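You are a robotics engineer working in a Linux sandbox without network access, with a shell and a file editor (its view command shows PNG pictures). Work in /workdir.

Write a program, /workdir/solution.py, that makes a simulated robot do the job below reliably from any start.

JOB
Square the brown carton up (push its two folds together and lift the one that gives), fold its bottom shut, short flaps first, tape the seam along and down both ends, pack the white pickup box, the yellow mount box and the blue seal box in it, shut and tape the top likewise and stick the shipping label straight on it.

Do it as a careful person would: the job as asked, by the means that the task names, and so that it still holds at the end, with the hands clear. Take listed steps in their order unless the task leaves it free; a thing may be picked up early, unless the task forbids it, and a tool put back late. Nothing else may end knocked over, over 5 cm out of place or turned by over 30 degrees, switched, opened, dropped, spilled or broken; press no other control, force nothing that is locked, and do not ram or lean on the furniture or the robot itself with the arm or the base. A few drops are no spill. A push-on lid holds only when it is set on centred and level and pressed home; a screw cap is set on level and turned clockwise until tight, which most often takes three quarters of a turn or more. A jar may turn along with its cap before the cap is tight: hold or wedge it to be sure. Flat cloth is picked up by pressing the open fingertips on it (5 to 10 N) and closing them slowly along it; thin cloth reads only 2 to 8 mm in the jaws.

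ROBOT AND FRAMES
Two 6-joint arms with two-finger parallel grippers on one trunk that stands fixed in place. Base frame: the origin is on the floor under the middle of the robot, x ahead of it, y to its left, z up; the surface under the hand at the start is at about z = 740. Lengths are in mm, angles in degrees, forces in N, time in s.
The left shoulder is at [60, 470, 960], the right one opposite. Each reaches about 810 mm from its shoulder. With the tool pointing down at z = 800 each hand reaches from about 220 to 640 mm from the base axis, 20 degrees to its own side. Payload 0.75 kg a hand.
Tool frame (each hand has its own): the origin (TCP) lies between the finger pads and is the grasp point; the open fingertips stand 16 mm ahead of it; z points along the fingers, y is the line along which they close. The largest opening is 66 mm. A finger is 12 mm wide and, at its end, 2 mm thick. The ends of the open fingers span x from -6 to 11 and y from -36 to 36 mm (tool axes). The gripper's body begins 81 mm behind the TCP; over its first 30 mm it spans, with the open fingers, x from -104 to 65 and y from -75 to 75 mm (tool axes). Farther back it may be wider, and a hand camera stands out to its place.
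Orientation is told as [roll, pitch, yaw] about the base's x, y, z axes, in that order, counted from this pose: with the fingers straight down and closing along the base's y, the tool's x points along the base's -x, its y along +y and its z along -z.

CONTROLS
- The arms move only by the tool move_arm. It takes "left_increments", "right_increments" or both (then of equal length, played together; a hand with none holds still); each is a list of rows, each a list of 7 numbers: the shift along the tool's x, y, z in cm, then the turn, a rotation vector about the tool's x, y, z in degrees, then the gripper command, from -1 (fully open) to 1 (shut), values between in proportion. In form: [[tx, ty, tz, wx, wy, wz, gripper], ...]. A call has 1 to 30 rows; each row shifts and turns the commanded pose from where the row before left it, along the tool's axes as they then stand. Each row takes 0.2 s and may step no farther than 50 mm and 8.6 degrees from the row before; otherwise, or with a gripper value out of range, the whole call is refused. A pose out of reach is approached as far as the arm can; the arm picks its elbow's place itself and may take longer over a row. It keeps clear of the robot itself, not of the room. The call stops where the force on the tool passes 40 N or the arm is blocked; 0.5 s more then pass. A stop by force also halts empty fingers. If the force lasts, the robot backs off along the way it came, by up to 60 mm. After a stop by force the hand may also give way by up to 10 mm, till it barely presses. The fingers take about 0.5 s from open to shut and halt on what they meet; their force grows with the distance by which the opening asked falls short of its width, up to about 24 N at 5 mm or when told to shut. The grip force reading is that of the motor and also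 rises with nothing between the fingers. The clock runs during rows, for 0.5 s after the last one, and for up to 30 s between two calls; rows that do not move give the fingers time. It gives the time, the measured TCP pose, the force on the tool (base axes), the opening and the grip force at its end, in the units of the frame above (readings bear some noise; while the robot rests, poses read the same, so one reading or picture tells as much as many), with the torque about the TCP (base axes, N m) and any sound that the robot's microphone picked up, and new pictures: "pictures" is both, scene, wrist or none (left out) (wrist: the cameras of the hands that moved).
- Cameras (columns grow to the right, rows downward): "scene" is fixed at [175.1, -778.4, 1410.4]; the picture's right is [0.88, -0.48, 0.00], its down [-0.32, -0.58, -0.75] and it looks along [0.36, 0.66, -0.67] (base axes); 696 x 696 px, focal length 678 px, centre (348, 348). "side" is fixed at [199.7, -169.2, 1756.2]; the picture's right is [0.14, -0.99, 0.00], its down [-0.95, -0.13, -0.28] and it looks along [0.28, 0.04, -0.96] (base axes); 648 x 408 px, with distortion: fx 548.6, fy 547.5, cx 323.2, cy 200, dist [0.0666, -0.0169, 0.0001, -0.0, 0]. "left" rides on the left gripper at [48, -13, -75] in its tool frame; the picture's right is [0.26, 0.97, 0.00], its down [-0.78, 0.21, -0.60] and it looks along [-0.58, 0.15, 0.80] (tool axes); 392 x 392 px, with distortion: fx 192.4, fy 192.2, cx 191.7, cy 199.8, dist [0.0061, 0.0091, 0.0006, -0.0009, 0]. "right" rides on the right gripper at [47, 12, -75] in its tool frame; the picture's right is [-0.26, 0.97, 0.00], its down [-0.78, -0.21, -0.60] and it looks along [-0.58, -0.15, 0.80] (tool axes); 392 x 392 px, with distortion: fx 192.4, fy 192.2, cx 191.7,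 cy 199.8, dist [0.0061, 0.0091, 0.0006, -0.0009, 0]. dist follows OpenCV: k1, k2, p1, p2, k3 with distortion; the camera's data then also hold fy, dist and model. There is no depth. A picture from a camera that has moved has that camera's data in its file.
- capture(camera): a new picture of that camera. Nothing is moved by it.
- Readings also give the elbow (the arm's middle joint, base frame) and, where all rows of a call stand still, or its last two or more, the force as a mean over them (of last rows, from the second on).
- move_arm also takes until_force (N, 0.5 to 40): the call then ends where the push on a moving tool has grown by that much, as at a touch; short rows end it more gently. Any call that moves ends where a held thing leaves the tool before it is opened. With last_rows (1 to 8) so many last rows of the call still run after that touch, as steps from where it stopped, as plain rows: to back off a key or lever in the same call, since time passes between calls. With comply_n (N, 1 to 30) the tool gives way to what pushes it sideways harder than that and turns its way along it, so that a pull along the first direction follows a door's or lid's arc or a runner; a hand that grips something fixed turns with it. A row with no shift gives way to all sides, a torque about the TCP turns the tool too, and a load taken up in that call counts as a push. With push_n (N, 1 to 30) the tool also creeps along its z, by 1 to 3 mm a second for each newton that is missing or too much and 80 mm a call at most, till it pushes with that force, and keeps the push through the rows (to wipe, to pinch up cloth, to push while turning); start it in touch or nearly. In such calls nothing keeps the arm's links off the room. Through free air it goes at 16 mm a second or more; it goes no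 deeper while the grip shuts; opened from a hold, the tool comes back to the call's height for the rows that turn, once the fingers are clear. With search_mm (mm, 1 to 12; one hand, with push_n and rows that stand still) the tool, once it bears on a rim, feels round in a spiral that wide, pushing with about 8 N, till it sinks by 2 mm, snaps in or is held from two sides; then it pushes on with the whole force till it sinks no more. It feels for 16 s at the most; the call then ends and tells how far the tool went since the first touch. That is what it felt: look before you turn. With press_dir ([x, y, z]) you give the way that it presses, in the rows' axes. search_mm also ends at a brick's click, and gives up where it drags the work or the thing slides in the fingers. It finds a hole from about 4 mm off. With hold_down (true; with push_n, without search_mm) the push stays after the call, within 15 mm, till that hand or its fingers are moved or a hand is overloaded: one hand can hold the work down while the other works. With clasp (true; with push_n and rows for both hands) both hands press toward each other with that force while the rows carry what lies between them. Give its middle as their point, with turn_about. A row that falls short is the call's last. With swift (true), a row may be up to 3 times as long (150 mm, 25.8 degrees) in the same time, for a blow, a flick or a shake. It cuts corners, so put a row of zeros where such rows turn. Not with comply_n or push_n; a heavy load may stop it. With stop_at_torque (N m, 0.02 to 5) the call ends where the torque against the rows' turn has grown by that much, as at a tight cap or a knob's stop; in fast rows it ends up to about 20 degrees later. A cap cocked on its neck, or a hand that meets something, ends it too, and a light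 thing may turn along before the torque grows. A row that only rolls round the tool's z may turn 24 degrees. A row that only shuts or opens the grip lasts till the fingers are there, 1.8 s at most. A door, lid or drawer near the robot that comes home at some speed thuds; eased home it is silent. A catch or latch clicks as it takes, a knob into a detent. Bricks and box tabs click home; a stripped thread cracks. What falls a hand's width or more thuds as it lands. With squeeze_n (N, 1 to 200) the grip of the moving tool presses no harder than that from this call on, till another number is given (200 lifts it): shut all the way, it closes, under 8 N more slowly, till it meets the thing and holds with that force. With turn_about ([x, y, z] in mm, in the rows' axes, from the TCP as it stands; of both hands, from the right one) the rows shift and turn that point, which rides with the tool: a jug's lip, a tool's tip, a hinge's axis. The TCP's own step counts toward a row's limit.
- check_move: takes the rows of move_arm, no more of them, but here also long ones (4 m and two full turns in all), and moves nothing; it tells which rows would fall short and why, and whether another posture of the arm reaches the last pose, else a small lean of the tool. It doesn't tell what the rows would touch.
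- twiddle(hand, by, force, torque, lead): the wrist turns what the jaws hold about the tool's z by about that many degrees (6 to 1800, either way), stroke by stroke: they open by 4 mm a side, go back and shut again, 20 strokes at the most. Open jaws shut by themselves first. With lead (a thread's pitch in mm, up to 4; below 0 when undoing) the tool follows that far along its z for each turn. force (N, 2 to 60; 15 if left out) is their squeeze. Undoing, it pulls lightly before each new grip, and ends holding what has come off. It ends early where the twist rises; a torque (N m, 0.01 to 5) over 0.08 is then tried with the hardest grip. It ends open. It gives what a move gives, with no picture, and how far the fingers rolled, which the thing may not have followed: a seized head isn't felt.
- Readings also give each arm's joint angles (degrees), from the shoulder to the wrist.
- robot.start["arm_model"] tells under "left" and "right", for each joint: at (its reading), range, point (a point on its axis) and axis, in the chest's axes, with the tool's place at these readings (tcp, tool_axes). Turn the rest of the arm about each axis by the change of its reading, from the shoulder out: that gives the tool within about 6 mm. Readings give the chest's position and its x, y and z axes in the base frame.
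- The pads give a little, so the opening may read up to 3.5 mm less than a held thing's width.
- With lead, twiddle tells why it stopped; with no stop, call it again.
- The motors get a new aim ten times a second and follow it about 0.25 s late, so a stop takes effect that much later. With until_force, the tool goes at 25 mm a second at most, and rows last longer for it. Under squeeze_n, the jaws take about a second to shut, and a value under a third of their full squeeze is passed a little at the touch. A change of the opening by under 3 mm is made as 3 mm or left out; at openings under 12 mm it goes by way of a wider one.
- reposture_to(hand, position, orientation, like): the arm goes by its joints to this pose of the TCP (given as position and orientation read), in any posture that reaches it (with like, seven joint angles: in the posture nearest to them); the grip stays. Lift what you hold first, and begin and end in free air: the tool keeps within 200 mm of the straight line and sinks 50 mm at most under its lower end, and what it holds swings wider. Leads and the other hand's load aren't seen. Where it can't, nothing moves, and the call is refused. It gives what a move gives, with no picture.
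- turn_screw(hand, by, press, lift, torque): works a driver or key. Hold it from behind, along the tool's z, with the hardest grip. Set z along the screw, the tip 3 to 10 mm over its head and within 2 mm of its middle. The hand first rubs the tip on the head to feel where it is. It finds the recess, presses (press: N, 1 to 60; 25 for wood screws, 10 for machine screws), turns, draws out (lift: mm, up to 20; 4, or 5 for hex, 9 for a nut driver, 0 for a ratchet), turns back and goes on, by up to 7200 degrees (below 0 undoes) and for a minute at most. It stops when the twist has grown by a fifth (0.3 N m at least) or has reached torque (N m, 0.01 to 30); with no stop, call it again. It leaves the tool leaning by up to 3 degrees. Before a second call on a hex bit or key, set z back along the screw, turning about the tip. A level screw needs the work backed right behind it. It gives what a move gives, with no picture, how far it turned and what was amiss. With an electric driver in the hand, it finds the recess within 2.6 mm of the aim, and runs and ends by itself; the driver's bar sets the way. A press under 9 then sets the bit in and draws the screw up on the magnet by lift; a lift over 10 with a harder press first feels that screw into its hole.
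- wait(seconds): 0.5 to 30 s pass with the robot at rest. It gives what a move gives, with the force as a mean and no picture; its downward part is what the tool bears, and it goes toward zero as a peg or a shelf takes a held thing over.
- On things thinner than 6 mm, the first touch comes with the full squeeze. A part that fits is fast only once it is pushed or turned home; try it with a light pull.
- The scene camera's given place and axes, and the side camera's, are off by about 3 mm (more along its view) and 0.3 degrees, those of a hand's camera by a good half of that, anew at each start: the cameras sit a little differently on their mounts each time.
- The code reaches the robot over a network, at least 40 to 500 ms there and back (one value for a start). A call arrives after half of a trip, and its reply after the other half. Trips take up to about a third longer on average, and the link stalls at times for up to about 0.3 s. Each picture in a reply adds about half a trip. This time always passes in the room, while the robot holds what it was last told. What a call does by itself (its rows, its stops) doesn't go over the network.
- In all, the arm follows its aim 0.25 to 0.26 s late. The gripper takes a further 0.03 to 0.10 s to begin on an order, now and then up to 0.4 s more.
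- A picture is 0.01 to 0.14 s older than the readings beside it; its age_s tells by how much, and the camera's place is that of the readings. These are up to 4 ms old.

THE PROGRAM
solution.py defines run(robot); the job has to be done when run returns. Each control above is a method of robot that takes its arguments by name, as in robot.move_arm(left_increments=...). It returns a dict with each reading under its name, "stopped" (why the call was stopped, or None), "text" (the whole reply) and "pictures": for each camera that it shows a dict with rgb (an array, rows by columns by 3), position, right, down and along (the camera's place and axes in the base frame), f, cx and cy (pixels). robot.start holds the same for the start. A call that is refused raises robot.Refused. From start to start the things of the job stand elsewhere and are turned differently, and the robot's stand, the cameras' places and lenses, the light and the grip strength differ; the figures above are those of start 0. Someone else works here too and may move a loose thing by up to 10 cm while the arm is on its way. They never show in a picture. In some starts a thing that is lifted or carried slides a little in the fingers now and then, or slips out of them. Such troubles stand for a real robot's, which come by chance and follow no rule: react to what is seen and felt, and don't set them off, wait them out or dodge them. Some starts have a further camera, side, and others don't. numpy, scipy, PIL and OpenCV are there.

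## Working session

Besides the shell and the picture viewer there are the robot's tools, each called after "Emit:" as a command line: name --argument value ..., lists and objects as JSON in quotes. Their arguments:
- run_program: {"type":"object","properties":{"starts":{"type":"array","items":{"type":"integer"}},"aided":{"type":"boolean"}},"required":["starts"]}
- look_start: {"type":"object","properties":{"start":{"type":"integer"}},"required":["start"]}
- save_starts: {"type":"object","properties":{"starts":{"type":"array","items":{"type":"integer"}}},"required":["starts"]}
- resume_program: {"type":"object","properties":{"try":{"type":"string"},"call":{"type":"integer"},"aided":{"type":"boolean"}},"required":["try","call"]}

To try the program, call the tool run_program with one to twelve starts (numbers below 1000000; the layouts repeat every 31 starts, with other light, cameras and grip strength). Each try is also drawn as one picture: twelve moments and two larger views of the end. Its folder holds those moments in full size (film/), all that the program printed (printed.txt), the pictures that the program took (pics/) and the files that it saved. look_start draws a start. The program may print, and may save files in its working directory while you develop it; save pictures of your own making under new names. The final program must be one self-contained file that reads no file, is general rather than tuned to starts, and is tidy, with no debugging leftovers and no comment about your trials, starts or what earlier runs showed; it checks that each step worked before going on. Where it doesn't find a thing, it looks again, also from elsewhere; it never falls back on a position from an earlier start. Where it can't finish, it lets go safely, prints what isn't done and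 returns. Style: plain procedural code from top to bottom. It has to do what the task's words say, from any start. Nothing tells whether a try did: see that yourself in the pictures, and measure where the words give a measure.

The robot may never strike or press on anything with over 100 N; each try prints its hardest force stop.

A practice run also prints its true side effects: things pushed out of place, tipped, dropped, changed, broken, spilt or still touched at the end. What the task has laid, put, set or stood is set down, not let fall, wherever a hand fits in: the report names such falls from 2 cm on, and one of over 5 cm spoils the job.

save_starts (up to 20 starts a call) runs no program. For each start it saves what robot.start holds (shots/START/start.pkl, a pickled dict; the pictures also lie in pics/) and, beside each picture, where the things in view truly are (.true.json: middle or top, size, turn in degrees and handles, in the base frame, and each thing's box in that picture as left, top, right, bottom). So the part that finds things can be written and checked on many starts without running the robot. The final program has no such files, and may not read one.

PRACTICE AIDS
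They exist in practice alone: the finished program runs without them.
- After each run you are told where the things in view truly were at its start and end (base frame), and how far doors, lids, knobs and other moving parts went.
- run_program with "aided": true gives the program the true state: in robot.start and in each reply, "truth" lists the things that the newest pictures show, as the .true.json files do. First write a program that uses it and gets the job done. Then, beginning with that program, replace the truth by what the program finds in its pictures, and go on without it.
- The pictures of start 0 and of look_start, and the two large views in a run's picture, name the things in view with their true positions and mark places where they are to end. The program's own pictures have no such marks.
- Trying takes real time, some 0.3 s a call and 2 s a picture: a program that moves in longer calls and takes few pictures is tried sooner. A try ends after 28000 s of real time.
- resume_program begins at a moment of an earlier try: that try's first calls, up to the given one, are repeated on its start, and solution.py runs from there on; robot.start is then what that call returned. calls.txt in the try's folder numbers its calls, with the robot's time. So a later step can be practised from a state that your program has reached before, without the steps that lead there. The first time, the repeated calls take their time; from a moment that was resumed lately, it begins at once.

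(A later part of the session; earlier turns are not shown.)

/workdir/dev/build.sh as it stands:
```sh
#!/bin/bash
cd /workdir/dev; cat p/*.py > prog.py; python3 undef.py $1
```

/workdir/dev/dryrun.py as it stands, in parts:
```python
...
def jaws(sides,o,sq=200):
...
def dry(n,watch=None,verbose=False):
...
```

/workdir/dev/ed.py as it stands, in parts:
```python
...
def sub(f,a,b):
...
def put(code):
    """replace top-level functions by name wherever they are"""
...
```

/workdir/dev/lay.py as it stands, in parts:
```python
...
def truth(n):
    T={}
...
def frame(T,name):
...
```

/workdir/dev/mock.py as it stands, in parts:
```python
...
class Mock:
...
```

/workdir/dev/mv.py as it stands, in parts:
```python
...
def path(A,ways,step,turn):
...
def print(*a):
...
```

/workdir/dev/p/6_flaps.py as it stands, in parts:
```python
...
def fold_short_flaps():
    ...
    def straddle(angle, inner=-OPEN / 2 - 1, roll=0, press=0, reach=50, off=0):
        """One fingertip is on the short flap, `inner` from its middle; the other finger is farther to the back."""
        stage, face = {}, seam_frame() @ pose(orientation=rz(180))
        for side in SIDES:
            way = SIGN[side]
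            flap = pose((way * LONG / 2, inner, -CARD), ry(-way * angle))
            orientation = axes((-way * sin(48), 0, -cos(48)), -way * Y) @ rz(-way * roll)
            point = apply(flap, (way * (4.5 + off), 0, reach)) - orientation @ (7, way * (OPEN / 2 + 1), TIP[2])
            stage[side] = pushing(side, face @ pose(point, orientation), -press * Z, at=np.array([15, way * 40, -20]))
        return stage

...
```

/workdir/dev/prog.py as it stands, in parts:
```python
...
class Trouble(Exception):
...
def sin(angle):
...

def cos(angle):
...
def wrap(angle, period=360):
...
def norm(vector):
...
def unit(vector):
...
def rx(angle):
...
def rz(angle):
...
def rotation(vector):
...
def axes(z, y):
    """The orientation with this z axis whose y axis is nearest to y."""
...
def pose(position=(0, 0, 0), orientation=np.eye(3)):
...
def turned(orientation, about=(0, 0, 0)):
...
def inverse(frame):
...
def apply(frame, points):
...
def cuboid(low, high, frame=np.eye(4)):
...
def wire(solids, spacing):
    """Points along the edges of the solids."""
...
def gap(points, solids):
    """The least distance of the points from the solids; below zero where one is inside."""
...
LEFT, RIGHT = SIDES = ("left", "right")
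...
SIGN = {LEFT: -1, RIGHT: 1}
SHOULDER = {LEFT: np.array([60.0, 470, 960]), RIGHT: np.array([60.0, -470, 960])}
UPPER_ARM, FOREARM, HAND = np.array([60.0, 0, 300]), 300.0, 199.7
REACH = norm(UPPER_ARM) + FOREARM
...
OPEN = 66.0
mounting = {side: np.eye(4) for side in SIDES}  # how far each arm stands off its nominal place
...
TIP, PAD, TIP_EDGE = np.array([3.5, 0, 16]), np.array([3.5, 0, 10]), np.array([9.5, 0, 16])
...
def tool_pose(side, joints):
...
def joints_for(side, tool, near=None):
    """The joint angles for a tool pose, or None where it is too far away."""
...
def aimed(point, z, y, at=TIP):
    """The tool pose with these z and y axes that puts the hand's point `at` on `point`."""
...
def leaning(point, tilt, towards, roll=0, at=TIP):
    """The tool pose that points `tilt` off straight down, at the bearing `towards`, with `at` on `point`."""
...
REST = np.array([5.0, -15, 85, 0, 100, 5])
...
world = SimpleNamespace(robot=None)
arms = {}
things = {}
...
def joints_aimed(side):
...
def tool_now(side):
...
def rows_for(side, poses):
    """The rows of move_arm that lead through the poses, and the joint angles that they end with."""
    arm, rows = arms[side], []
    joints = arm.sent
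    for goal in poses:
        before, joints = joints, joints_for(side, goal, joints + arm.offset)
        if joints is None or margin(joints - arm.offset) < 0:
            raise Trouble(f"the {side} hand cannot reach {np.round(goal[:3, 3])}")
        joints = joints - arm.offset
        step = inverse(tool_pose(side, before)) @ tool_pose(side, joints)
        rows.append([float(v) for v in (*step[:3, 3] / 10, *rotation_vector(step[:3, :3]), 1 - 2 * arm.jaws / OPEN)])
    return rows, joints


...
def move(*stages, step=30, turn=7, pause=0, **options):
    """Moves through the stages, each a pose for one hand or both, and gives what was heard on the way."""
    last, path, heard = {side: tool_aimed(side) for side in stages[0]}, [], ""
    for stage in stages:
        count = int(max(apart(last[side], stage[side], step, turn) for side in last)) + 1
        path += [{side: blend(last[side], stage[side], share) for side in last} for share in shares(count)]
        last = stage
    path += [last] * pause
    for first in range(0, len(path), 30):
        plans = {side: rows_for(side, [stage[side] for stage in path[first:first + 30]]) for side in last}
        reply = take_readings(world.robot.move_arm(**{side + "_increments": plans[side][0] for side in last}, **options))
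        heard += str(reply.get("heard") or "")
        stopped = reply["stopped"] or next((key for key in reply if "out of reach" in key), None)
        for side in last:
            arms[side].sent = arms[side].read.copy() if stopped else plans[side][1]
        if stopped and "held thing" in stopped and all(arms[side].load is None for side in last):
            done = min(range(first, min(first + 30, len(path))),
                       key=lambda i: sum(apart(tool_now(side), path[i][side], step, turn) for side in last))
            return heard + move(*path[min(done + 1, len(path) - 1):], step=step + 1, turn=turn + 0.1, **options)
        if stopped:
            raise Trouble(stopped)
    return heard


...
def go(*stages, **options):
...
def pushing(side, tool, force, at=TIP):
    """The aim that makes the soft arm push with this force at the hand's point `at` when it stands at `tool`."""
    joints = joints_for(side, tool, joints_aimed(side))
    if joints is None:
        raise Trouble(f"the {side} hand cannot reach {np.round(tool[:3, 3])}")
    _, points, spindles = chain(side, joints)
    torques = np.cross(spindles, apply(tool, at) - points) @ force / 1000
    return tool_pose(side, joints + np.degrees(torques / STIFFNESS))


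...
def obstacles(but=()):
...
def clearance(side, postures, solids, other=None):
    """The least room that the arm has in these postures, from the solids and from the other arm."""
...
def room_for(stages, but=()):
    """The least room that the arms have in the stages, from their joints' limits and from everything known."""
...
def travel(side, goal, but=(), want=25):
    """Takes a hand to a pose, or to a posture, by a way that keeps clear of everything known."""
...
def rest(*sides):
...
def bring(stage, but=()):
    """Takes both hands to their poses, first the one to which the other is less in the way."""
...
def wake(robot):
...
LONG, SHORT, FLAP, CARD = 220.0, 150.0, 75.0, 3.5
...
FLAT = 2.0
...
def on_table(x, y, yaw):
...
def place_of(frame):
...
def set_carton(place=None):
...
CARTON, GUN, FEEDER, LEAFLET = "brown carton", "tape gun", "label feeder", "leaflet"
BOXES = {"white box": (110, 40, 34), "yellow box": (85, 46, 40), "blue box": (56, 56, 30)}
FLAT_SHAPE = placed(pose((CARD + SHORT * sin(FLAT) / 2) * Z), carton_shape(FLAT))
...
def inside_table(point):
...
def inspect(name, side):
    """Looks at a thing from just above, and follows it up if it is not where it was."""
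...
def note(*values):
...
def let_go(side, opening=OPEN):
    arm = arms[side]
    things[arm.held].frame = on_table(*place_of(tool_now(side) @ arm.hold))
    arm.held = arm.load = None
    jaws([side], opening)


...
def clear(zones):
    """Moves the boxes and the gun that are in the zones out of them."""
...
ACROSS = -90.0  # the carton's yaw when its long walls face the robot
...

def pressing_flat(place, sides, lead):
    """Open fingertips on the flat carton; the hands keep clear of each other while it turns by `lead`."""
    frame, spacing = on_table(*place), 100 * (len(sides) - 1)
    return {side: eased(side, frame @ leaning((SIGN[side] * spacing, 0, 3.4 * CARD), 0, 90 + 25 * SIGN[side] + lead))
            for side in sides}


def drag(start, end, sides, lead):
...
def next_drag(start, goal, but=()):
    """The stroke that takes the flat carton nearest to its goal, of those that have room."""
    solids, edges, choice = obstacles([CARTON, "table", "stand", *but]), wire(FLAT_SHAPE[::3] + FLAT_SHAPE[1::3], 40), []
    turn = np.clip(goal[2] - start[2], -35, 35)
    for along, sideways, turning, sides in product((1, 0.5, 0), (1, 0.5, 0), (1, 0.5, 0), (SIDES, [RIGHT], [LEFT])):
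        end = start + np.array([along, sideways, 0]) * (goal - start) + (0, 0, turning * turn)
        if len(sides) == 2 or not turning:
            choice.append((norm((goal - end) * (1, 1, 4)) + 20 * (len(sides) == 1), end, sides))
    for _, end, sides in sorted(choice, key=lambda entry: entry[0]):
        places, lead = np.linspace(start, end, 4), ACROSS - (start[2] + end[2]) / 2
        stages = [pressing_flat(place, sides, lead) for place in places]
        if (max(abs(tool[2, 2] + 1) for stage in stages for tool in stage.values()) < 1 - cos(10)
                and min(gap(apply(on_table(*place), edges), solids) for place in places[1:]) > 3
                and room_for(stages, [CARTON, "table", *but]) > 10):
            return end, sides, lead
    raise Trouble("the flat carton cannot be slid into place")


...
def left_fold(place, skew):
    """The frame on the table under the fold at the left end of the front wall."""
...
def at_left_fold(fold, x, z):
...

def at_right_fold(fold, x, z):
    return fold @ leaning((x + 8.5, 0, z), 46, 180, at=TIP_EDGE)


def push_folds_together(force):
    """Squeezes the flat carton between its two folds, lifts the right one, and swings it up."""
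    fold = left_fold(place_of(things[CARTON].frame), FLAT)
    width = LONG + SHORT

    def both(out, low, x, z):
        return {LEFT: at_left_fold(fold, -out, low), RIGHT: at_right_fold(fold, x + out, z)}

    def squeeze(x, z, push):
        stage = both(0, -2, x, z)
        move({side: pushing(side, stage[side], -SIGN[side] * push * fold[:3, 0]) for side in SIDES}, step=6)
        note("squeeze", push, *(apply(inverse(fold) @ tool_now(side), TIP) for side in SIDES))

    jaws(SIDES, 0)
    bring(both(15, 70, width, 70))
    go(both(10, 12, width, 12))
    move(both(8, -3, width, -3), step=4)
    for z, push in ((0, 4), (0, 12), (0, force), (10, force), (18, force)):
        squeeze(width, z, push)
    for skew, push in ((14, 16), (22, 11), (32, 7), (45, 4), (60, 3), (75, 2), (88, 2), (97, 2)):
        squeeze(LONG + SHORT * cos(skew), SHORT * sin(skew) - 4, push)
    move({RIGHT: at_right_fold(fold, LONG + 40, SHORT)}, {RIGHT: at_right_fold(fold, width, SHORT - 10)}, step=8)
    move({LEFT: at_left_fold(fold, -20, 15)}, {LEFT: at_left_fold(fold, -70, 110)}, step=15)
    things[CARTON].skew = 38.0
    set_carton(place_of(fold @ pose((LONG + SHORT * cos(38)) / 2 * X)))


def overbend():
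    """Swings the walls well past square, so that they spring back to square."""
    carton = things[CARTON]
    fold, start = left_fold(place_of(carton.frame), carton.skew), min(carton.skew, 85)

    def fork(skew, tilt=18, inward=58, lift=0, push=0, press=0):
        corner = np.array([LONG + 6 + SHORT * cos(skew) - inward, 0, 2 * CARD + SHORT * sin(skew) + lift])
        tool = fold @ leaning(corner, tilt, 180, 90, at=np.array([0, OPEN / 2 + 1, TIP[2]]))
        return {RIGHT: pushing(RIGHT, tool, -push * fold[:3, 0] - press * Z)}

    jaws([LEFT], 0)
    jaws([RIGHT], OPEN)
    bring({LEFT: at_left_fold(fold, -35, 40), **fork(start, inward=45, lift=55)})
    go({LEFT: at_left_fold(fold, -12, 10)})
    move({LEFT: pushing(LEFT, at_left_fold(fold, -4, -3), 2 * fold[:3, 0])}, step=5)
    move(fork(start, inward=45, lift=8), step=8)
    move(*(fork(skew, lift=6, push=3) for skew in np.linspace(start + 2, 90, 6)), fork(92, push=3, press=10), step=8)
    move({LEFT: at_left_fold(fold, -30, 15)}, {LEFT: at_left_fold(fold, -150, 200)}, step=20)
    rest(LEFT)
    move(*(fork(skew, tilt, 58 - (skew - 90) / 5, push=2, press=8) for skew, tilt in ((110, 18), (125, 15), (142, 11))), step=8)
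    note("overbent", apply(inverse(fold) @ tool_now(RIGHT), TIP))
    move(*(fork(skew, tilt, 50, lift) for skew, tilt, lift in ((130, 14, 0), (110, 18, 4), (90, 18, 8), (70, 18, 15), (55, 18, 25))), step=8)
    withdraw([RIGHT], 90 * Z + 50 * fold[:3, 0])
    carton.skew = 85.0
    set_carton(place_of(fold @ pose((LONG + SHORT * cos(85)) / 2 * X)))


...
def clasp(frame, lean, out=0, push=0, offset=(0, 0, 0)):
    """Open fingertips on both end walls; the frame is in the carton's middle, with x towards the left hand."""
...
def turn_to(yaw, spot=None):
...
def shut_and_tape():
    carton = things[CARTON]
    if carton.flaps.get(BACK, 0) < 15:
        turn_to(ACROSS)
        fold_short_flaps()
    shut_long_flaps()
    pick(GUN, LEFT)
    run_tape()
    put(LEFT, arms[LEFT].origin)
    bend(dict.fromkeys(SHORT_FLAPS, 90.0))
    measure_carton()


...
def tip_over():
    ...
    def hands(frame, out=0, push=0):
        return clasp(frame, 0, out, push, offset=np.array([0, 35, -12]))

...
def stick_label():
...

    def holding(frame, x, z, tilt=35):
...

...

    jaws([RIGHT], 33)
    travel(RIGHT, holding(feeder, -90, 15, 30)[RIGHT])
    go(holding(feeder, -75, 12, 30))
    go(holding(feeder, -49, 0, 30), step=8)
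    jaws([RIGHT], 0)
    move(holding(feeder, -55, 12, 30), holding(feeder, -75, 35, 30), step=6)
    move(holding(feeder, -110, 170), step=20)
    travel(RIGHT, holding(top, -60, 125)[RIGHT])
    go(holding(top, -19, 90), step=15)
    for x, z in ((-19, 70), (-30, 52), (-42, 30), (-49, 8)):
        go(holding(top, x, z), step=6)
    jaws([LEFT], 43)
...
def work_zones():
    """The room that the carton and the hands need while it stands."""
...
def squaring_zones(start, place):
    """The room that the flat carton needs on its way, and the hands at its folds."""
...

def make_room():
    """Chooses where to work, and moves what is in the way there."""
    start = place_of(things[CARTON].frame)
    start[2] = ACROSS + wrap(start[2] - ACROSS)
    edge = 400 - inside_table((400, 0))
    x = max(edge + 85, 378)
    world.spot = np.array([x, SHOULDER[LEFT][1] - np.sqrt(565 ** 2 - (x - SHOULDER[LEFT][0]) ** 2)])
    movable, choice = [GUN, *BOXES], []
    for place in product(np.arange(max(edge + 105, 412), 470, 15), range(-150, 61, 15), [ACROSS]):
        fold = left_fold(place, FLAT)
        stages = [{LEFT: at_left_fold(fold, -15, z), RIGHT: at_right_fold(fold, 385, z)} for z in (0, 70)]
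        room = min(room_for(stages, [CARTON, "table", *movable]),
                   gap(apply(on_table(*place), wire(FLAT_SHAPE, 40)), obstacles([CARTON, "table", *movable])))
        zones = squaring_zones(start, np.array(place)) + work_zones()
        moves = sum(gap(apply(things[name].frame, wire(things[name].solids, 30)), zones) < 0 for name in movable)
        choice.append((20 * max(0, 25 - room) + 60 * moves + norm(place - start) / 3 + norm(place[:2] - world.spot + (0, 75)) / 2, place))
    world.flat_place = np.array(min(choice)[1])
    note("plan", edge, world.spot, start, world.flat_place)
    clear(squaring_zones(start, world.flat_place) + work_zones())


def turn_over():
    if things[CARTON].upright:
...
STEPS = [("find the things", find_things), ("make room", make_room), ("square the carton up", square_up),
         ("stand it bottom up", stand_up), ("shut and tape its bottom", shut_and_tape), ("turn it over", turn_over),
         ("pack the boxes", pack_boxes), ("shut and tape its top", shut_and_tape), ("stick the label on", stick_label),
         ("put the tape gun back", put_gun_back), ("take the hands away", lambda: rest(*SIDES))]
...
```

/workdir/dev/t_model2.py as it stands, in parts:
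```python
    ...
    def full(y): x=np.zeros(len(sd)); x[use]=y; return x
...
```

```bash
cd /workdir/dev; cat > /tmp/t.py <<'E'
import sys; sys.path.insert(0,'/workdir/dev')
from prog import *
np.set_printoptions(suppress=True,precision=0,linewidth=200)
for lean in (25,35,45,55,62):
  for flip in (0,1):
    s='%d %d'%(lean,flip)
    for side in SIDES:
        Q=[]
        for x,y in((378,3),(418,33),(360,-20)):
          for z in (878,806):
            for az in (45,55,70,90):
              for out,up in ((0,0),(30,0)):
                T=clasp(pose((x,y,z+up),rz(az)),lean,out)[side]@pose(orientation=rz(180*flip)); q=joints_for(side,T); Q.append(q if q is not None else np.full(6,np.nan))
        Q=np.array(Q); s+=' | %s miss %d q4 %s q5 %s q6 %s'%(side[0],np.isnan(Q[:,0]).sum(),*[np.r_[np.nanmin(Q[:,k]),np.nanmax(Q[:,k])] for k in (3,4,5)])
    print(s)
E
python3 /tmp/t.py
```

```text
25 0 | l miss 5 q4 [ 59. 108.] q5 [ 52. 108.] q6 [-156. -105.] | r miss 0 q4 [-48. 104.] q5 [-64.  60.] q6 [-158.   26.]
25 1 | l miss 5 q4 [ 59. 108.] q5 [ 52. 108.] q6 [24. 75.] | r miss 0 q4 [-48. 104.] q5 [-64.  60.] q6 [-180.  180.]
35 0 | l miss 4 q4 [51. 98.] q5 [ 43. 104.] q6 [-145. -108.] | r miss 0 q4 [-55. 123.] q5 [-43.  50.] q6 [-147.   34.]
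35 1 | l miss 4 q4 [51. 98.] q5 [ 43. 104.] q6 [35. 72.] | r miss 0 q4 [-55. 123.] q5 [-43.  50.] q6 [-179.  179.]
45 0 | l miss 2 q4 [42. 81.] q5 [ 35. 106.] q6 [-127. -103.] | r miss 0 q4 [-98. 123.] q5 [-26.  45.] q6 [-144.  116.]
45 1 | l miss 2 q4 [42. 81.] q5 [ 35. 106.] q6 [53. 77.] | r miss 0 q4 [-98. 123.] q5 [-26.  45.] q6 [-178.  177.]
55 0 | l miss 1 q4 [33. 59.] q5 [ 32. 100.] q6 [-112.  -82.] | r miss 0 q4 [-99.  92.] q5 [-5. 46.] q6 [-115.  117.]
55 1 | l miss 1 q4 [33. 59.] q5 [ 32. 100.] q6 [68. 98.] | r miss 0 q4 [-99.  92.] q5 [-5. 46.] q6 [-174.  178.]
62 0 | l miss 0 q4 [26. 42.] q5 [ 33. 103.] q6 [-110.  -68.] | r miss 0 q4 [-46.  48.] q5 [ 7. 49.] q6 [-92.  63.]
62 1 | l miss 0 q4 [26. 42.] q5 [ 33. 103.] q6 [ 70. 112.] | r miss 0 q4 [-46.  48.] q5 [ 7. 49.] q6 [-177.  179.]
```

```bash
cd /workdir/dev; cat > /tmp/e.py <<'E'
import sys; sys.path.insert(0,'/workdir/dev')
from ed import *
sub('6_','''            orientation = axes((-way * sin(48), 0, -cos(48)), -way * Y) @ rz(-way * roll)
            point = apply(flap, (way * (4.5 + off), 0, reach)) - orientation @ (7, way * (OPEN / 2 + 1), TIP[2])
            stage[side] = pushing(side, face @ pose(point, orientation), -press * Z, at=np.array([15, way * 40, -20]))
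''','''            orientation = axes((-way * sin(45), 0, -cos(45)), way * Y) @ rz(-way * roll)
            point = apply(flap, (way * (4.5 + off), 0, reach)) - orientation @ (0, -way * (OPEN / 2 + 1), TIP[2])
            stage[side] = pushing(side, face @ pose(point, orientation), -press * Z, at=np.array([-8, -way * 40, -20]))
''')
put('''
def clasp(frame, lean, out=0, push=0):
    """Open fingertips on both end walls; the frame is between them, with x towards the left hand."""
    stage, at = {}, TIP - 6 * min(lean / 15, 1) * X
    for side in SIDES:
        way = SIGN[side]
        tool = frame @ aimed(-way * (LONG / 2 + CARD + out) * X, way * cos(lean) * X - sin(lean) * Z, way * Y, at)
        stage[side] = pushing(side, tool, way * push * frame[:3, 0], at) if push else tool
    return stage
''')
s=open('/workdir/dev/p/6_flaps.py').read()
import re
s=re.sub(r'(clasp\((?:frames\[-?\d\]|blend\(a, b, share\))), 45',r'\1, 62',s)
open('/workdir/dev/p/6_flaps.py','w').write(s)
sub('8_','return clasp(frame, 0, out, push, offset=np.array([0, 35, -12]))','return clasp(frame @ pose((0, 35, -8), rx(-25)), 0, out, push)')
sub('1_0','''            arms[side].sent = arms[side].read.copy() if stopped else plans[side][1]
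''','''            arm = arms[side]
            arm.sent = arm.read.copy() if stopped else joints_for(side, tool_pose(side, plans[side][1]), arm.read)
''')
E
python3 /tmp/e.py; ./build.sh; python3 dryrun.py 10
```

```text
10 FAIL turn it over [('turn_over', 1753), ('tip_over', 1603), ('bring', 457), ('travel', 414)] the left hand cannot reach [342. 167. 951.] 227.3642120361328 [378.   3.] [ 392. -182.  -87.] [412. -75. -90.]
```

```bash
cd /workdir/dev; cat > /tmp/t.py <<'E'
import sys; sys.path.insert(0,'/workdir/dev')
from prog import *
np.set_printoptions(suppress=True,precision=0,linewidth=200)
for x,y in((378,3),(418,33)):
  for tw in (0,25):
    print(x,tw,[joints_for(s,clasp(pose((x+dx,y,z),rz(90)@rx(a))@pose((0,35,-8),rx(tw)),0,out)[s])[3:] for s in SIDES for dx,z,a,out in ((0,956,0,35),(0,866,0,0),(10,925,90,0),(45,818,90,0))])
E
python3 /tmp/t.py | sed 's/array//g'
```

```text
378 0 [([ 108.,   81., -154.]), ([ 115.,   84., -167.]), ([109.,  77., -58.]), ([109.,  81., -67.]), ([ 109.,   80., -154.]), ([ 116.,   83., -166.]), ([110.,  77., -57.]), ([110.,  81., -66.])]
378 25 [([ 108.,   81., -129.]), ([ 115.,   84., -142.]), ([109.,  77., -33.]), ([109.,  81., -42.]), ([ 109.,   80., -129.]), ([ 116.,   83., -141.]), ([110.,  77., -33.]), ([110.,  81., -42.])]
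418 0 [([ 101.,   84., -150.]), ([ 108.,   84., -162.]), ([103.,  80., -53.]), ([103.,  83., -61.]), ([ 110.,   77., -149.]), ([ 116.,   79., -159.]), ([110.,  74., -52.]), ([110.,  77., -59.])]
418 25 [([ 101.,   84., -125.]), ([ 107.,   84., -137.]), ([103.,  80., -28.]), ([103.,  83., -36.]), ([ 110.,   77., -124.]), ([ 116.,   79., -134.]), ([110.,  74., -27.]), ([110.,  77., -34.])]
```

```bash
cd /workdir/dev; sed -i 's/rx(-25)), 0, out, push)/rx(18)), 0, out, push)/' p/8_pack.py; ./build.sh; python3 dryrun.py 10
```

```text
   joints right [ 62.   8. 115. -78.  15. 177.]
10 FAIL stick the label on [('stick_label', 1698), ('go', 340), ('move', 311), ('rows_for', 291)] the right hand cannot reach [340. -40. 970.] 227.3642120361328 [378.   3.] [ 392. -182.  -87.] [412. -75. -90.]
    travel right 1 [ 63.   6. 116. -74.  15. 174.]
    stick_label right -2 [ 62.   8. 115. -78.  15. 177.]
```

```bash
cd /workdir/dev; python3 - <<'E'
from ed import *
sub('8_','''    rest(LEFT)
    jaws([RIGHT], OPEN)
    inspect(FEEDER, RIGHT)''','''    turn_to(ACROSS)
    rest(LEFT)
    inspect(FEEDER, RIGHT)''')
E
./build.sh; python3 dryrun.py 10; (python3 dryrun.py 0 1 4 5 7 8 9 11 12 15 > /tmp/a.txt & python3 dryrun.py 16 20 21 22 23 24 25 26 28 30 > /tmp/b.txt; wait; cat /tmp/a.txt /tmp/b.txt)
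```

```text
10 ok sim 1245 cpu 12 227.3642120361328 [378.   3.] [ 392. -182.  -87.] [412. -75. -90.]
    travel right 5 [ 27.  -4. 125.  93.  -2.  -1.]
0 FAIL shut and tape its bottom [('shut_long_flaps', 1478), ('go', 340), ('move', 311), ('rows_for', 291)] the right hand cannot reach [513.  -1. 992.] 328.0 [413.  29.] [ 520. -142.  -75.] [433. -60. -90.]
1 FAIL square the carton up [('square_up', 1284), ('overbend', 1269), ('move', 311), ('rows_for', 291)] the right hand cannot reach [427.  49. 858.] 250.0 [378.   3.] [ 459. -174.  -70.] [427. -30. -90.]
4 FAIL square the carton up [('square_up', 1284), ('overbend', 1269), ('move', 311), ('rows_for', 291)] the right hand cannot reach [412.  68. 880.] 250.0 [378.   3.] [ 448. -114. -112.] [412.  15. -90.]
5 ok sim 1277 cpu 12 250.0 [378.   3.] [ 460. -150.  -90.] [412. -45. -90.]
7 FAIL make room [('make_room', 1748), ('clear', 1097), ('free_place', 1087)] there is no free place for the tape gun 250.0 [378.   3.] [460.   0. -90.] [427.  60. -90.]
8 FAIL square the carton up [('square_up', 1284), ('overbend', 1269), ('move', 311), ('rows_for', 291)] the right hand cannot reach [433.  43. 849.] 328.0 [413.  29.] [456. -37. -80.] [433. -45. -90.]
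9 FAIL square the carton up [('square_up', 1284), ('overbend', 1269), ('move', 311), ('rows_for', 291)] the right hand cannot reach [412.  73. 896.] 240.09034729003906 [378.   3.] [405. -76. -88.] [412.  60. -90.]
11 FAIL square the carton up [('square_up', 1284), ('overbend', 1269), ('move', 311), ('rows_for', 291)] the right hand cannot reach [412.  58. 849.] 250.0 [378.   3.] [441. -48. -88.] [412. -30. -90.]
   joints right [  10.  -11.  133. -108.  -10.  191.]
12 FAIL stick the label on [('stick_label', 1696), ('move', 311), ('rows_for', 291)] the right hand cannot reach [ 463. -365.  991.] 223.1641845703125 [378.   3.] [ 388.  -64. -112.] [412. -60. -90.]
15 FAIL stick the label on [('stick_label', 1691), ('travel', 417)] the right hand has no room where it is to go 130.79397583007812 [378.   3.] [ 296. -142.  -95.] [412. -45. -90.]
   joints right [ -11.   -8.  130. -104.  -21.  180.]
16 FAIL stick the label on [('stick_label', 1696), ('move', 311), ('rows_for', 291)] the right hand cannot reach [ 486. -478.  991.] 250.0 [378.   3.] [ 500. -147.  -78.] [412. -90. -90.]
20 FAIL square the carton up [('square_up', 1284), ('overbend', 1269), ('move', 311), ('rows_for', 291)] the right hand cannot reach [427.  58. 896.] 181.44894409179688 [378.   3.] [ 346. -117.  -74.] [427.  45. -90.]
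21 FAIL square the carton up [('square_up', 1281), ('slide_into_place', 1207)] the flat carton does not follow the fingers 208.78805541992188 [378.   3.] [ 374. -219. -179.] [412. -30. -90.]
22 FAIL square the carton up [('square_up', 1284), ('overbend', 1269), ('move', 311), ('rows_for', 291)] the right hand cannot reach [412.  64. 872.] 225.68472290039062 [378.   3.] [ 391. -134.  -81.] [412.   0. -90.]
23 ok sim 1225 cpu 11 250.0 [378.   3.] [ 444.  -74. -112.] [427. -60. -90.]
24 FAIL square the carton up [('square_up', 1284), ('overbend', 1269), ('move', 311), ('rows_for', 291)] the right hand cannot reach [412.  58. 849.] 121.09585571289062 [378.   3.] [ 286. -175.  -84.] [412. -30. -90.]
25 ok sim 1279 cpu 14 249.49319458007812 [378.   3.] [ 414. -237.  -71.] [412. -75. -90.]
26 FAIL square the carton up [('square_up', 1284), ('overbend', 1269), ('move', 311), ('rows_for', 291)] the right hand cannot reach [412.  73. 896.] 250.0 [378.   3.] [458. -36. -90.] [412.  60. -90.]
28 FAIL square the carton up [('square_up', 1281), ('slide_into_place', 1207)] the flat carton does not follow the fingers 250.0 [378.   3.] [ 416. -223.  -85.] [ 412. -105.  -90.]
   joints right [ -12.  -30.  153. -100.  -10.  183.]
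30 FAIL stick the label on [('stick_label', 1696), ('move', 311), ('rows_for', 291)] the right hand cannot reach [ 376. -504.  974.] 285.0 [378.   3.] [ 460. -200.  -90.] [412. -90. -90.]
```

```bash
cd /workdir/dev; cat > /tmp/t.py <<'E'
import sys; sys.path.insert(0,'/workdir/dev')
from prog import *
import prog as P, lay, mock
np.set_printoptions(suppress=True,precision=0,linewidth=250)
wake(mock.Mock(10)); arms[RIGHT].jaws=arms[RIGHT].opening=24
def H(F,x,z,t,yaw=0,up=1): return F@aimed(np.array([x,0,z]),rz(yaw)@(cos(t),0,-sin(t)),Z*up,PAD)
for n in range(31):
    F=lay.frame(lay.truth(n),FEEDER)@pose(75*Z); s='%2d %s'%(n,place_of(F))
    for t,yaw in((30,0),(40,0),(30,25),(30,-25)):
        Q=[joints_for(RIGHT,H(F,x,z,t,yaw)) for x,z in((-76,12),(-49,0),(-75,35))]
        s+=' | %s %3d'%(Q[0][3:],min(clearance(RIGHT,[q],obstacles(),REST) for q in Q))
    print(s)
top=pose((378,3,848),rz(90))
for yaw in(0,25,-25): print([joints_for(RIGHT,H(top,x,z,35,yaw))[3:] for x,z in((-60,125),(-19,90),(-49,8),(-85,18))])
E
python3 /tmp/t.py | sed 's/array//g'
```

```text
 0 [ 555. -451.   -7.] | [ 22. -45.  83.]  55 | [ 29. -27.  74.]  60 | [-31. -45. 100.]  55 | [-109.   50. -114.]  55
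 1 [ 520. -428.  -33.] | [ -95.   55. -117.]  55 | [ -86.   45. -131.]  60 | [ 41. -48.  78.]  55 | [ -67.   69. -126.]  55
 2 [ 443. -417.   -5.] | [ 35. -59.  89.]  50 | [ 39. -38.  78.]  52 | [-22. -60.  90.]  54 | [ -99.   58. -103.]  31
 3 [ 460. -442.    0.] | [ 10. -59.  90.]  55 | [ 11. -36.  86.]  60 | [-45. -56.  94.]  55 | [-118.   56.  -98.]  43
 4 [ 444. -408.   -1.] | [ 28. -60.  90.]  54 | [ 31. -38.  81.]  55 | [-30. -59.  90.]  55 | [-104.   57. -101.]  33
 5 [ 490. -450.    0.] | [  6. -54.  89.]  55 | [  7. -33.  87.]  60 | [-47. -53.  98.]  55 | [-122.   53. -101.]  55
 6 [ 613. -426.   -6.] | [ 27. -38.  78.]  55 | [ 39. -21.  64.]  60 | [-30. -38. 104.]  55 | [-104.   47. -124.]  55
 7 [ 490. -300.    0.] | [ 52. -50.  76.]  55 | [-118.   35. -118.]  60 | [  0. -49.  90.]  55 | [ -88.   58. -119.]  55
 8 [ 607. -313.  -23.] | [ -92.   50. -134.]  55 | [ -77.   43. -149.]  60 | [ 45. -36.  66.]  55 | [ -67.   71. -142.]  55
 9 [ 485. -380.   -9.] | [ 52. -52.  79.]  55 | [-120.   36. -114.]  60 | [ -1. -53.  90.]  55 | [ -88.   58. -114.]  55
10 [ 568. -398.   -5.] | [ 32. -43.  78.]  55 | [ 43. -26.  66.]  60 | [-22. -42.  98.]  55 | [-101.   51. -120.]  55
11 [ 575. -299.   18.] | [ -0. -38.  90.]  55 | [ -0. -20.  90.]  60 | [-54. -42. 113.]  55 | [ 54. -43.  67.]  55
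12 [ 571. -317.   22.] | [-15. -40.  96.]  55 | [-21. -22. 103.]  60 | [114.  46. -62.]  55 | [ 40. -42.  74.]  55
13 [ 480. -476.   30.] | [106.  54. -72.]  55 | [ 98.  42. -59.]  60 | [ 74.  64. -61.]  55 | [-27. -53.  94.]  55
14 [ 482. -496.  -30.] | [-116.   54. -103.]  55 | [-108.   40. -117.]  60 | [ 14. -54.  88.]  55 | [ -80.   62. -116.]  55
15 [ 395. -454.   15.] | [-44. -66.  83.]   7 | [-45. -43.  99.]  10 | [ 92.  60. -83.]  25 | [ 24. -72.  96.]   3
16 [ 599. -444.   15.] | [-33. -40. 104.]  55 | [-45. -24. 118.]  60 | [101.  49. -56.]  55 | [ 23. -39.  80.]  55
17 [ 552. -402.  -35.] | [ -88.   56. -125.]  55 | [ -78.   47. -138.]  60 | [ 51. -45.  71.]  55 | [ -64.   73. -133.]  55
18 [ 413. -402.    5.] | [ 17. -67.  93.]  23 | [ 18. -40.  86.]  24 | [-44. -62.  88.]  31 | [-109.   59.  -94.]  17
19 [ 555. -466.    2.] | [ -5. -45.  92.]  55 | [ -7. -26.  94.]  60 | [124.  47. -71.]  55 | [ 48. -47.  75.]  55
20 [ 366. -390.   13.] | [  5. -85.  92.] -16 | [  4. -45.  90.]  -6 | [116.  63. -98.]  -6 | [-110.   62.  -83.] -20
21 [ 390. -450.    0.] | [ 11. -77.  94.]   1 | [ 11. -44.  88.]   6 | [125.  64. -96.]   4 | [-109.   61.  -87.]  -5
22 [ 485. -411.   -4.] | [ 30. -54.  86.]  55 | [ 35. -34.  76.]  60 | [-24. -54.  93.]  55 | [-103.   55. -108.]  55
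23 [ 605. -334.  -21.] | [ -98.   48. -129.]  55 | [ -84.   39. -146.]  60 | [ 35. -36.  73.]  55 | [ -70.   67. -139.]  55
24 [ 494. -435.   -5.] | [ 24. -53.  86.]  55 | [ 28. -33.  79.]  60 | [-30. -53.  95.]  55 | [-108.   54. -107.]  55
25 [ 543. -460.   -1.] | [  5. -47.  89.]  55 | [  6. -27.  87.]  60 | [-48. -48. 105.]  55 | [-124.   49. -107.]  55
26 [ 490. -350.    0.] | [ 39. -51.  82.]  55 | [ 46. -33.  70.]  60 | [-15. -51.  93.]  55 | [ -97.   56. -113.]  55
27 [ 555. -363.  -11.] | [-124.   46. -111.]  55 | [-111.   32. -126.]  60 | [  4. -42.  89.]  55 | [ -85.   57. -126.]  55
28 [ 532. -512.  -21.] | [ 39. -48.  79.]  55 | [ 48. -31.  67.]  60 | [-14. -47.  94.]  55 | [ -97.   54. -116.]  55
29 [ 492. -496.    0.] | [-10. -54.  91.]  55 | [-12. -32.  95.]  60 | [119.  53. -77.]  55 | [ 43. -53.  83.]  55
30 [ 490. -500.    0.] | [-12. -54.  91.]  55 | [-14. -33.  96.]  60 | [118.  53. -77.]  55 | [ 42. -53.  83.]  55
[([67., 45., -6.]), ([71., 41., -9.]), ([ 87.,  40., -32.]), ([ 85.,  43., -34.])]
[([ 59.,  72., -13.]), ([ 60.,  68., -13.]), ([ 65.,  63., -27.]), ([ 64.,  65., -30.])]
[([72., 16.,  8.]), ([86., 12., -5.]), ([-46., -21., 123.]), ([-51., -23., 126.])]
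```

```bash
cd /workdir/dev; cat > /tmp/e.py <<'E'
import sys; sys.path.insert(0,'/workdir/dev')
from ed import *
put('''
def eased(side, tool, spare=12, most=64):
    """The pose, leant towards the shoulder about the fingertips as far as the reach needs."""
    tip = apply(tool, TIP)
    hinge = np.cross(unit((tip - SHOULDER[side]) * (1, 1, 0)), Z)
    for angle in range(most):
        leant = turned(rotation(hinge * angle), tip) @ tool
        if norm(apply(inverse(mounting[side]) @ leant, -HAND * Z) - SHOULDER[side]) < REACH - spare:
            return leant
    return tool
''')
sub('1_0','before, joints = joints, joints_for(side, goal, joints + arm.offset)','before, joints = joints, joints_for(side, eased(side, goal, 2, 15), joints + arm.offset)')
sub('1_0','''    joints = joints_for(side, tool, joints_aimed(side))
    if joints is None:''','''    tool = eased(side, tool, 6, 15)
    joints = joints_for(side, tool, joints_aimed(side))
    if joints is None:''')
put('''
def at_right_fold(fold, x, z):
    return fold @ leaning((x + 8.5, -world.dodge, z), 46, 180 - world.dodge, at=TIP_EDGE)
''')
put('''
def push_folds_together(force):
    """Squeezes the flat carton between its two folds, lifts the right one and swings it up, sliding it to the middle."""
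    fold, width = left_fold(place_of(things[CARTON].frame), FLAT), LONG + SHORT
    slide = np.clip(fold[1, 3] - 85, 0, 120)

    def apart_by(out, z):
        return {LEFT: at_left_fold(fold, -out, z), RIGHT: at_right_fold(fold, width + out, z)}

    def squeeze(x, z, push, slid=0):
        move({LEFT: pushing(LEFT, at_left_fold(fold, slid, -2), (push + 3 * (slid > 0)) * fold[:3, 0]),
              RIGHT: pushing(RIGHT, at_right_fold(fold, x + slid, z), -push * fold[:3, 0])}, step=6)
        note("squeeze", push, *(apply(inverse(fold) @ tool_now(side), TIP) for side in SIDES))

    jaws(SIDES, 0)
    bring(apart_by(15, 70))
    go(apart_by(10, 12))
    move(apart_by(8, -3), step=4)
    for z, push in ((0, 4), (0, 12), (0, force), (10, force), (18, force)):
        squeeze(width, z, push)
    for skew, push in ((14, 16), (22, 11), (32, 7), (45, 4), (60, 3), (75, 2), (88, 2), (97, 2)):
        squeeze(LONG + SHORT * cos(skew), SHORT * sin(skew) - 4, push, slide * max(skew - 45, 0) / 52)
    move(*({RIGHT: at_right_fold(fold, slide + LONG + out, z)} for out, z in ((15, 150), (45, 165), (60, 200))), step=6)
    move({LEFT: at_left_fold(fold, slide - 20, 15)}, {LEFT: at_left_fold(fold, slide - 70, 110)}, step=15)
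    things[CARTON].skew = 38.0
    set_carton(place_of(fold @ pose((slide + (LONG + SHORT * cos(38)) / 2) * X)))
''')
sub('5_','return {RIGHT: pushing(RIGHT, tool, -push','return {RIGHT: pushing(RIGHT, eased(RIGHT, tool), -push')
put('''
def make_room():
    """Chooses where to work, and moves what is in the way there."""
    start = place_of(things[CARTON].frame)
    start[2] = ACROSS + wrap(start[2] - ACROSS)
    edge = 400 - inside_table((400, 0))
    x = max(edge + 85, 378)
    world.spot = np.array([x, SHOULDER[LEFT][1] - np.sqrt(565 ** 2 - (x - SHOULDER[LEFT][0]) ** 2)])
    movable, choice, least = [GUN, *BOXES], [], max(edge + 100, 405)
    for x, y, world.dodge in product(least + np.array([0, 15, 30]), range(-135, 31, 15), (0, 25)):
        place = np.array([x, y, ACROSS])
        fold = left_fold(place, FLAT)
        room = min(room_for([{RIGHT: at_right_fold(fold, LONG + SHORT + 15, 0)}], [CARTON, "table", *movable]),
                   gap(apply(on_table(*place), wire(FLAT_SHAPE, 40)), obstacles([CARTON, "table", *movable])) + 10)
        zones = squaring_zones(start, place) + work_zones()
        moves = sum(gap(apply(things[name].frame, wire(things[name].solids, 30)), zones) < 0 for name in movable)
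        cost = 20 * max(0, 22 - room) + 50 * moves + norm(place - start) / 4 + 1.5 * max(y + 95, 0) + x + 2 * world.dodge
        choice.append((cost, place, world.dodge))
    _, world.flat_place, world.dodge = min(choice, key=lambda entry: entry[0])
    note("plan", round(edge), world.spot, start, world.flat_place, world.dodge)
    clear(squaring_zones(start, world.flat_place) + work_zones())
''')
sub('8_','''    jaws([RIGHT], 33)
    travel(RIGHT, holding(feeder, -90, 15, 30)[RIGHT])
    go(holding(feeder, -75, 12, 30))
    go(holding(feeder, -49, 0, 30), step=8)
    jaws([RIGHT], 0)
    move(holding(feeder, -55, 12, 30), holding(feeder, -75, 35, 30), step=6)
    move(holding(feeder, -110, 170), step=20)
    travel(RIGHT, holding(top, -60, 125)[RIGHT])
''','''    jaws([RIGHT], 33)
    tilt = max(range(30, 52, 3), key=lambda tilt: min(room_for([holding(feeder, -72, 12, tilt)]), 16) - tilt / 10)
    travel(RIGHT, holding(feeder, -78, 30, tilt)[RIGHT])
    go(holding(feeder, -72, 12, tilt), step=10)
    go(holding(feeder, -49, 0, tilt), step=8)
    jaws([RIGHT], 0)
    move(holding(feeder, -55, 12, tilt), holding(feeder, -72, 35, tilt), holding(feeder, -72, 90, tilt), step=6)
    arms[RIGHT].load = wire([cuboid((-35, -60, 16), (42, 0, 110))], 20)
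    travel(RIGHT, holding(top, -60, 125)[RIGHT])
    arms[RIGHT].load = None
''')
E
python3 /tmp/e.py; ./build.sh; python3 - <<'E'
from dryrun import *
_d=P.drag
def drag(*a): print(a); _d(*a)
P.drag=drag
P.STEPS[3:]=[]
dry(21); print({k:P.place_of(t.frame) for k,t in P.things.items()}); dry(28); print({k:P.place_of(t.frame) for k,t in P.things.items()})
E
```

```text
(array([ 374., -219., -179.]), array([ 405.,  -30., -179.]), ['right'], np.float64(89.0))
(array([ 405.,  -30., -179.]), array([ 405.,  -30., -179.]), ['right'], np.float64(89.0))
(array([ 405.,  -30., -179.]), array([ 405.,  -30., -179.]), ['right'], np.float64(89.0))
(array([ 405.,  -30., -179.]), array([ 405.,  -30., -179.]), ['right'], np.float64(89.0))
(array([ 405.,  -30., -179.]), array([ 405.,  -30., -179.]), ['right'], np.float64(89.0))
(array([ 405.,  -30., -179.]), array([ 405.,  -30., -179.]), ['right'], np.float64(89.0))
(array([ 405.,  -30., -179.]), array([ 405.,  -30., -179.]), ['right'], np.float64(89.0))
(array([ 405.,  -30., -179.]), array([ 405.,  -30., -179.]), ['right'], np.float64(89.0))
(array([ 405.,  -30., -179.]), array([ 405.,  -30., -179.]), ['right'], np.float64(89.0))
21 FAIL square the carton up [('square_up', 1282), ('slide_into_place', 1208)] the flat carton does not follow the fingers 209 [378.   3.] [ 374. -219. -179.] [405. -30. -90.] 0
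{'brown carton': array([ 405.,  -30., -179.]), 'label feeder': array([ 390., -450.,    0.]), 'tape gun': array([560., 340., -65.]), 'white box': array([ 295., -518.,  -58.]), 'yellow box': array([280., 340.,  47.]), 'blue box': array([277., 211.,  98.])}
(array([ 416., -223.,  -85.]), array([ 405., -120.,  -85.]), ['right'], np.float64(-5.0))
(array([ 405., -120.,  -85.]), array([ 405., -120.,  -85.]), ['right'], np.float64(-5.0))
(array([ 405., -120.,  -85.]), array([ 405., -120.,  -85.]), ['right'], np.float64(-5.0))
(array([ 405., -120.,  -85.]), array([ 405., -120.,  -85.]), ['right'], np.float64(-5.0))
(array([ 405., -120.,  -85.]), array([ 405., -120.,  -85.]), ['right'], np.float64(-5.0))
(array([ 405., -120.,  -85.]), array([ 405., -120.,  -85.]), ['right'], np.float64(-5.0))
(array([ 405., -120.,  -85.]), array([ 405., -120.,  -85.]), ['right'], np.float64(-5.0))
(array([ 405., -120.,  -85.]), array([ 405., -120.,  -85.]), ['right'], np.float64(-5.0))
(array([ 405., -120.,  -85.]), array([ 405., -120.,  -85.]), ['right'], np.float64(-5.0))
28 FAIL square the carton up [('square_up', 1282), ('slide_into_place', 1208)] the flat carton does not follow the fingers 250 [378.   3.] [ 416. -223.  -85.] [ 405. -120.  -90.] 0
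{'brown carton': array([ 405., -120.,  -85.]), 'label feeder': array([ 532., -512.,  -21.]), 'tape gun': array([540., 300., -42.]), 'white box': array([ 360., -500.,  177.]), 'yellow box': array([ 320.,  320., -178.]), 'blue box': array([300., 400.,  -1.])}
```

```bash
cd /workdir/dev; cat > /tmp/e.py <<'E'
import sys; sys.path.insert(0,'/workdir/dev')
from ed import *
put('''
def pressing_flat(place, sides, lead):
    """Open fingertips on the flat carton; the hands stand side by side when it has turned by `lead` more."""
    frame, spacing = on_table(*place) @ pose(orientation=rz(lead)), 98 * (len(sides) - 1)
    return {side: eased(side, frame @ leaning((SIGN[side] * spacing, -spacing / 4, 3.4 * CARD), 0, 90 + 20 * SIGN[side]))
            for side in sides}
''')
sub('5_','''        if len(sides) == 2 or not turning:
''','''        if (len(sides) == 2 or not turning) and norm((end - start) * (1, 1, 4)) > 8:
''')
sub('5_','1 - cos(10)','1 - cos(12)')
sub('9_','range(-135, 31, 15)','range(-105, 31, 15)')
E
python3 /tmp/e.py; ./build.sh; cat > dall <<'E'
#!/bin/bash
cd /workdir/dev; (python3 dryrun.py 0 1 4 5 7 8 9 10 11 12 15 > /tmp/a.txt & python3 dryrun.py 16 20 21 22 23 24 25 26 28 30 > /tmp/b.txt; wait; cat /tmp/a.txt /tmp/b.txt) | cut -c1-210
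E
chmod +x dall; ./dall
```

```text
0 ok sim 1294 cpu 13 328 [413.  29.] [ 520. -142.  -75.] [428. -75. -90.] 0
1 ok sim 1307 cpu 14 250 [378.   3.] [ 459. -174.  -70.] [405. -90. -90.] 25
4 ok sim 1265 cpu 15 250 [378.   3.] [ 448. -114. -112.] [405.   0. -90.] 0
5 ok sim 1280 cpu 13 250 [378.   3.] [ 460. -150.  -90.] [405. -90. -90.] 25
7 FAIL make room [('make_room', 1752), ('clear', 1098), ('free_place', 1088)] there is no free place for the tape gun 250 [378.   3.] [460.   0. -90.] [405.  15. -90.] 25
8 ok sim 1330 cpu 16 328 [413.  29.] [456. -37. -80.] [ 428. -105.  -90.] 0
9 ok sim 1275 cpu 14 240 [378.   3.] [405. -76. -88.] [405. -15. -90.] 25
10 ok sim 1236 cpu 13 227 [378.   3.] [ 392. -182.  -87.] [ 405. -105.  -90.] 0
11 ok sim 1244 cpu 13 250 [378.   3.] [441. -48. -88.] [405. -45. -90.] 0
12 ok sim 1245 cpu 12 223 [378.   3.] [ 388.  -64. -112.] [405. -60. -90.] 0
15 ok sim 1267 cpu 14 131 [378.   3.] [ 296. -142.  -95.] [405. -30. -90.] 0
16 ok sim 1302 cpu 13 250 [378.   3.] [ 500. -147.  -78.] [ 405. -105.  -90.] 0
20 FAIL stick the label on [('stick_label', 1699), ('travel', 443)] the right hand finds no free way 181 [378.   3.] [ 346. -117.  -74.] [420.  30. -90.] 0
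21 ok sim 1386 cpu 16 209 [378.   3.] [ 374. -219. -179.] [405. -30. -90.] 0
22 ok sim 1317 cpu 15 226 [378.   3.] [ 391. -134.  -81.] [405. -15. -90.] 0
23 ok sim 1240 cpu 12 250 [378.   3.] [ 444.  -74. -112.] [ 405. -105.  -90.] 0
24 ok sim 1295 cpu 14 121 [378.   3.] [ 286. -175.  -84.] [405. -45. -90.] 0
25 ok sim 1312 cpu 14 249 [378.   3.] [ 414. -237.  -71.] [405. -90. -90.] 0
26 FAIL make room [('make_room', 1752), ('clear', 1098), ('free_place', 1088)] there is no free place for the blue box 250 [378.   3.] [458. -36. -90.] [405.  15. -90.] 25
28 ok sim 1360 cpu 15 250 [378.   3.] [ 416. -223.  -85.] [ 405. -105.  -90.] 0
30 ok sim 1270 cpu 13 285 [378.   3.] [ 460. -200.  -90.] [ 405. -105.  -90.] 0
```

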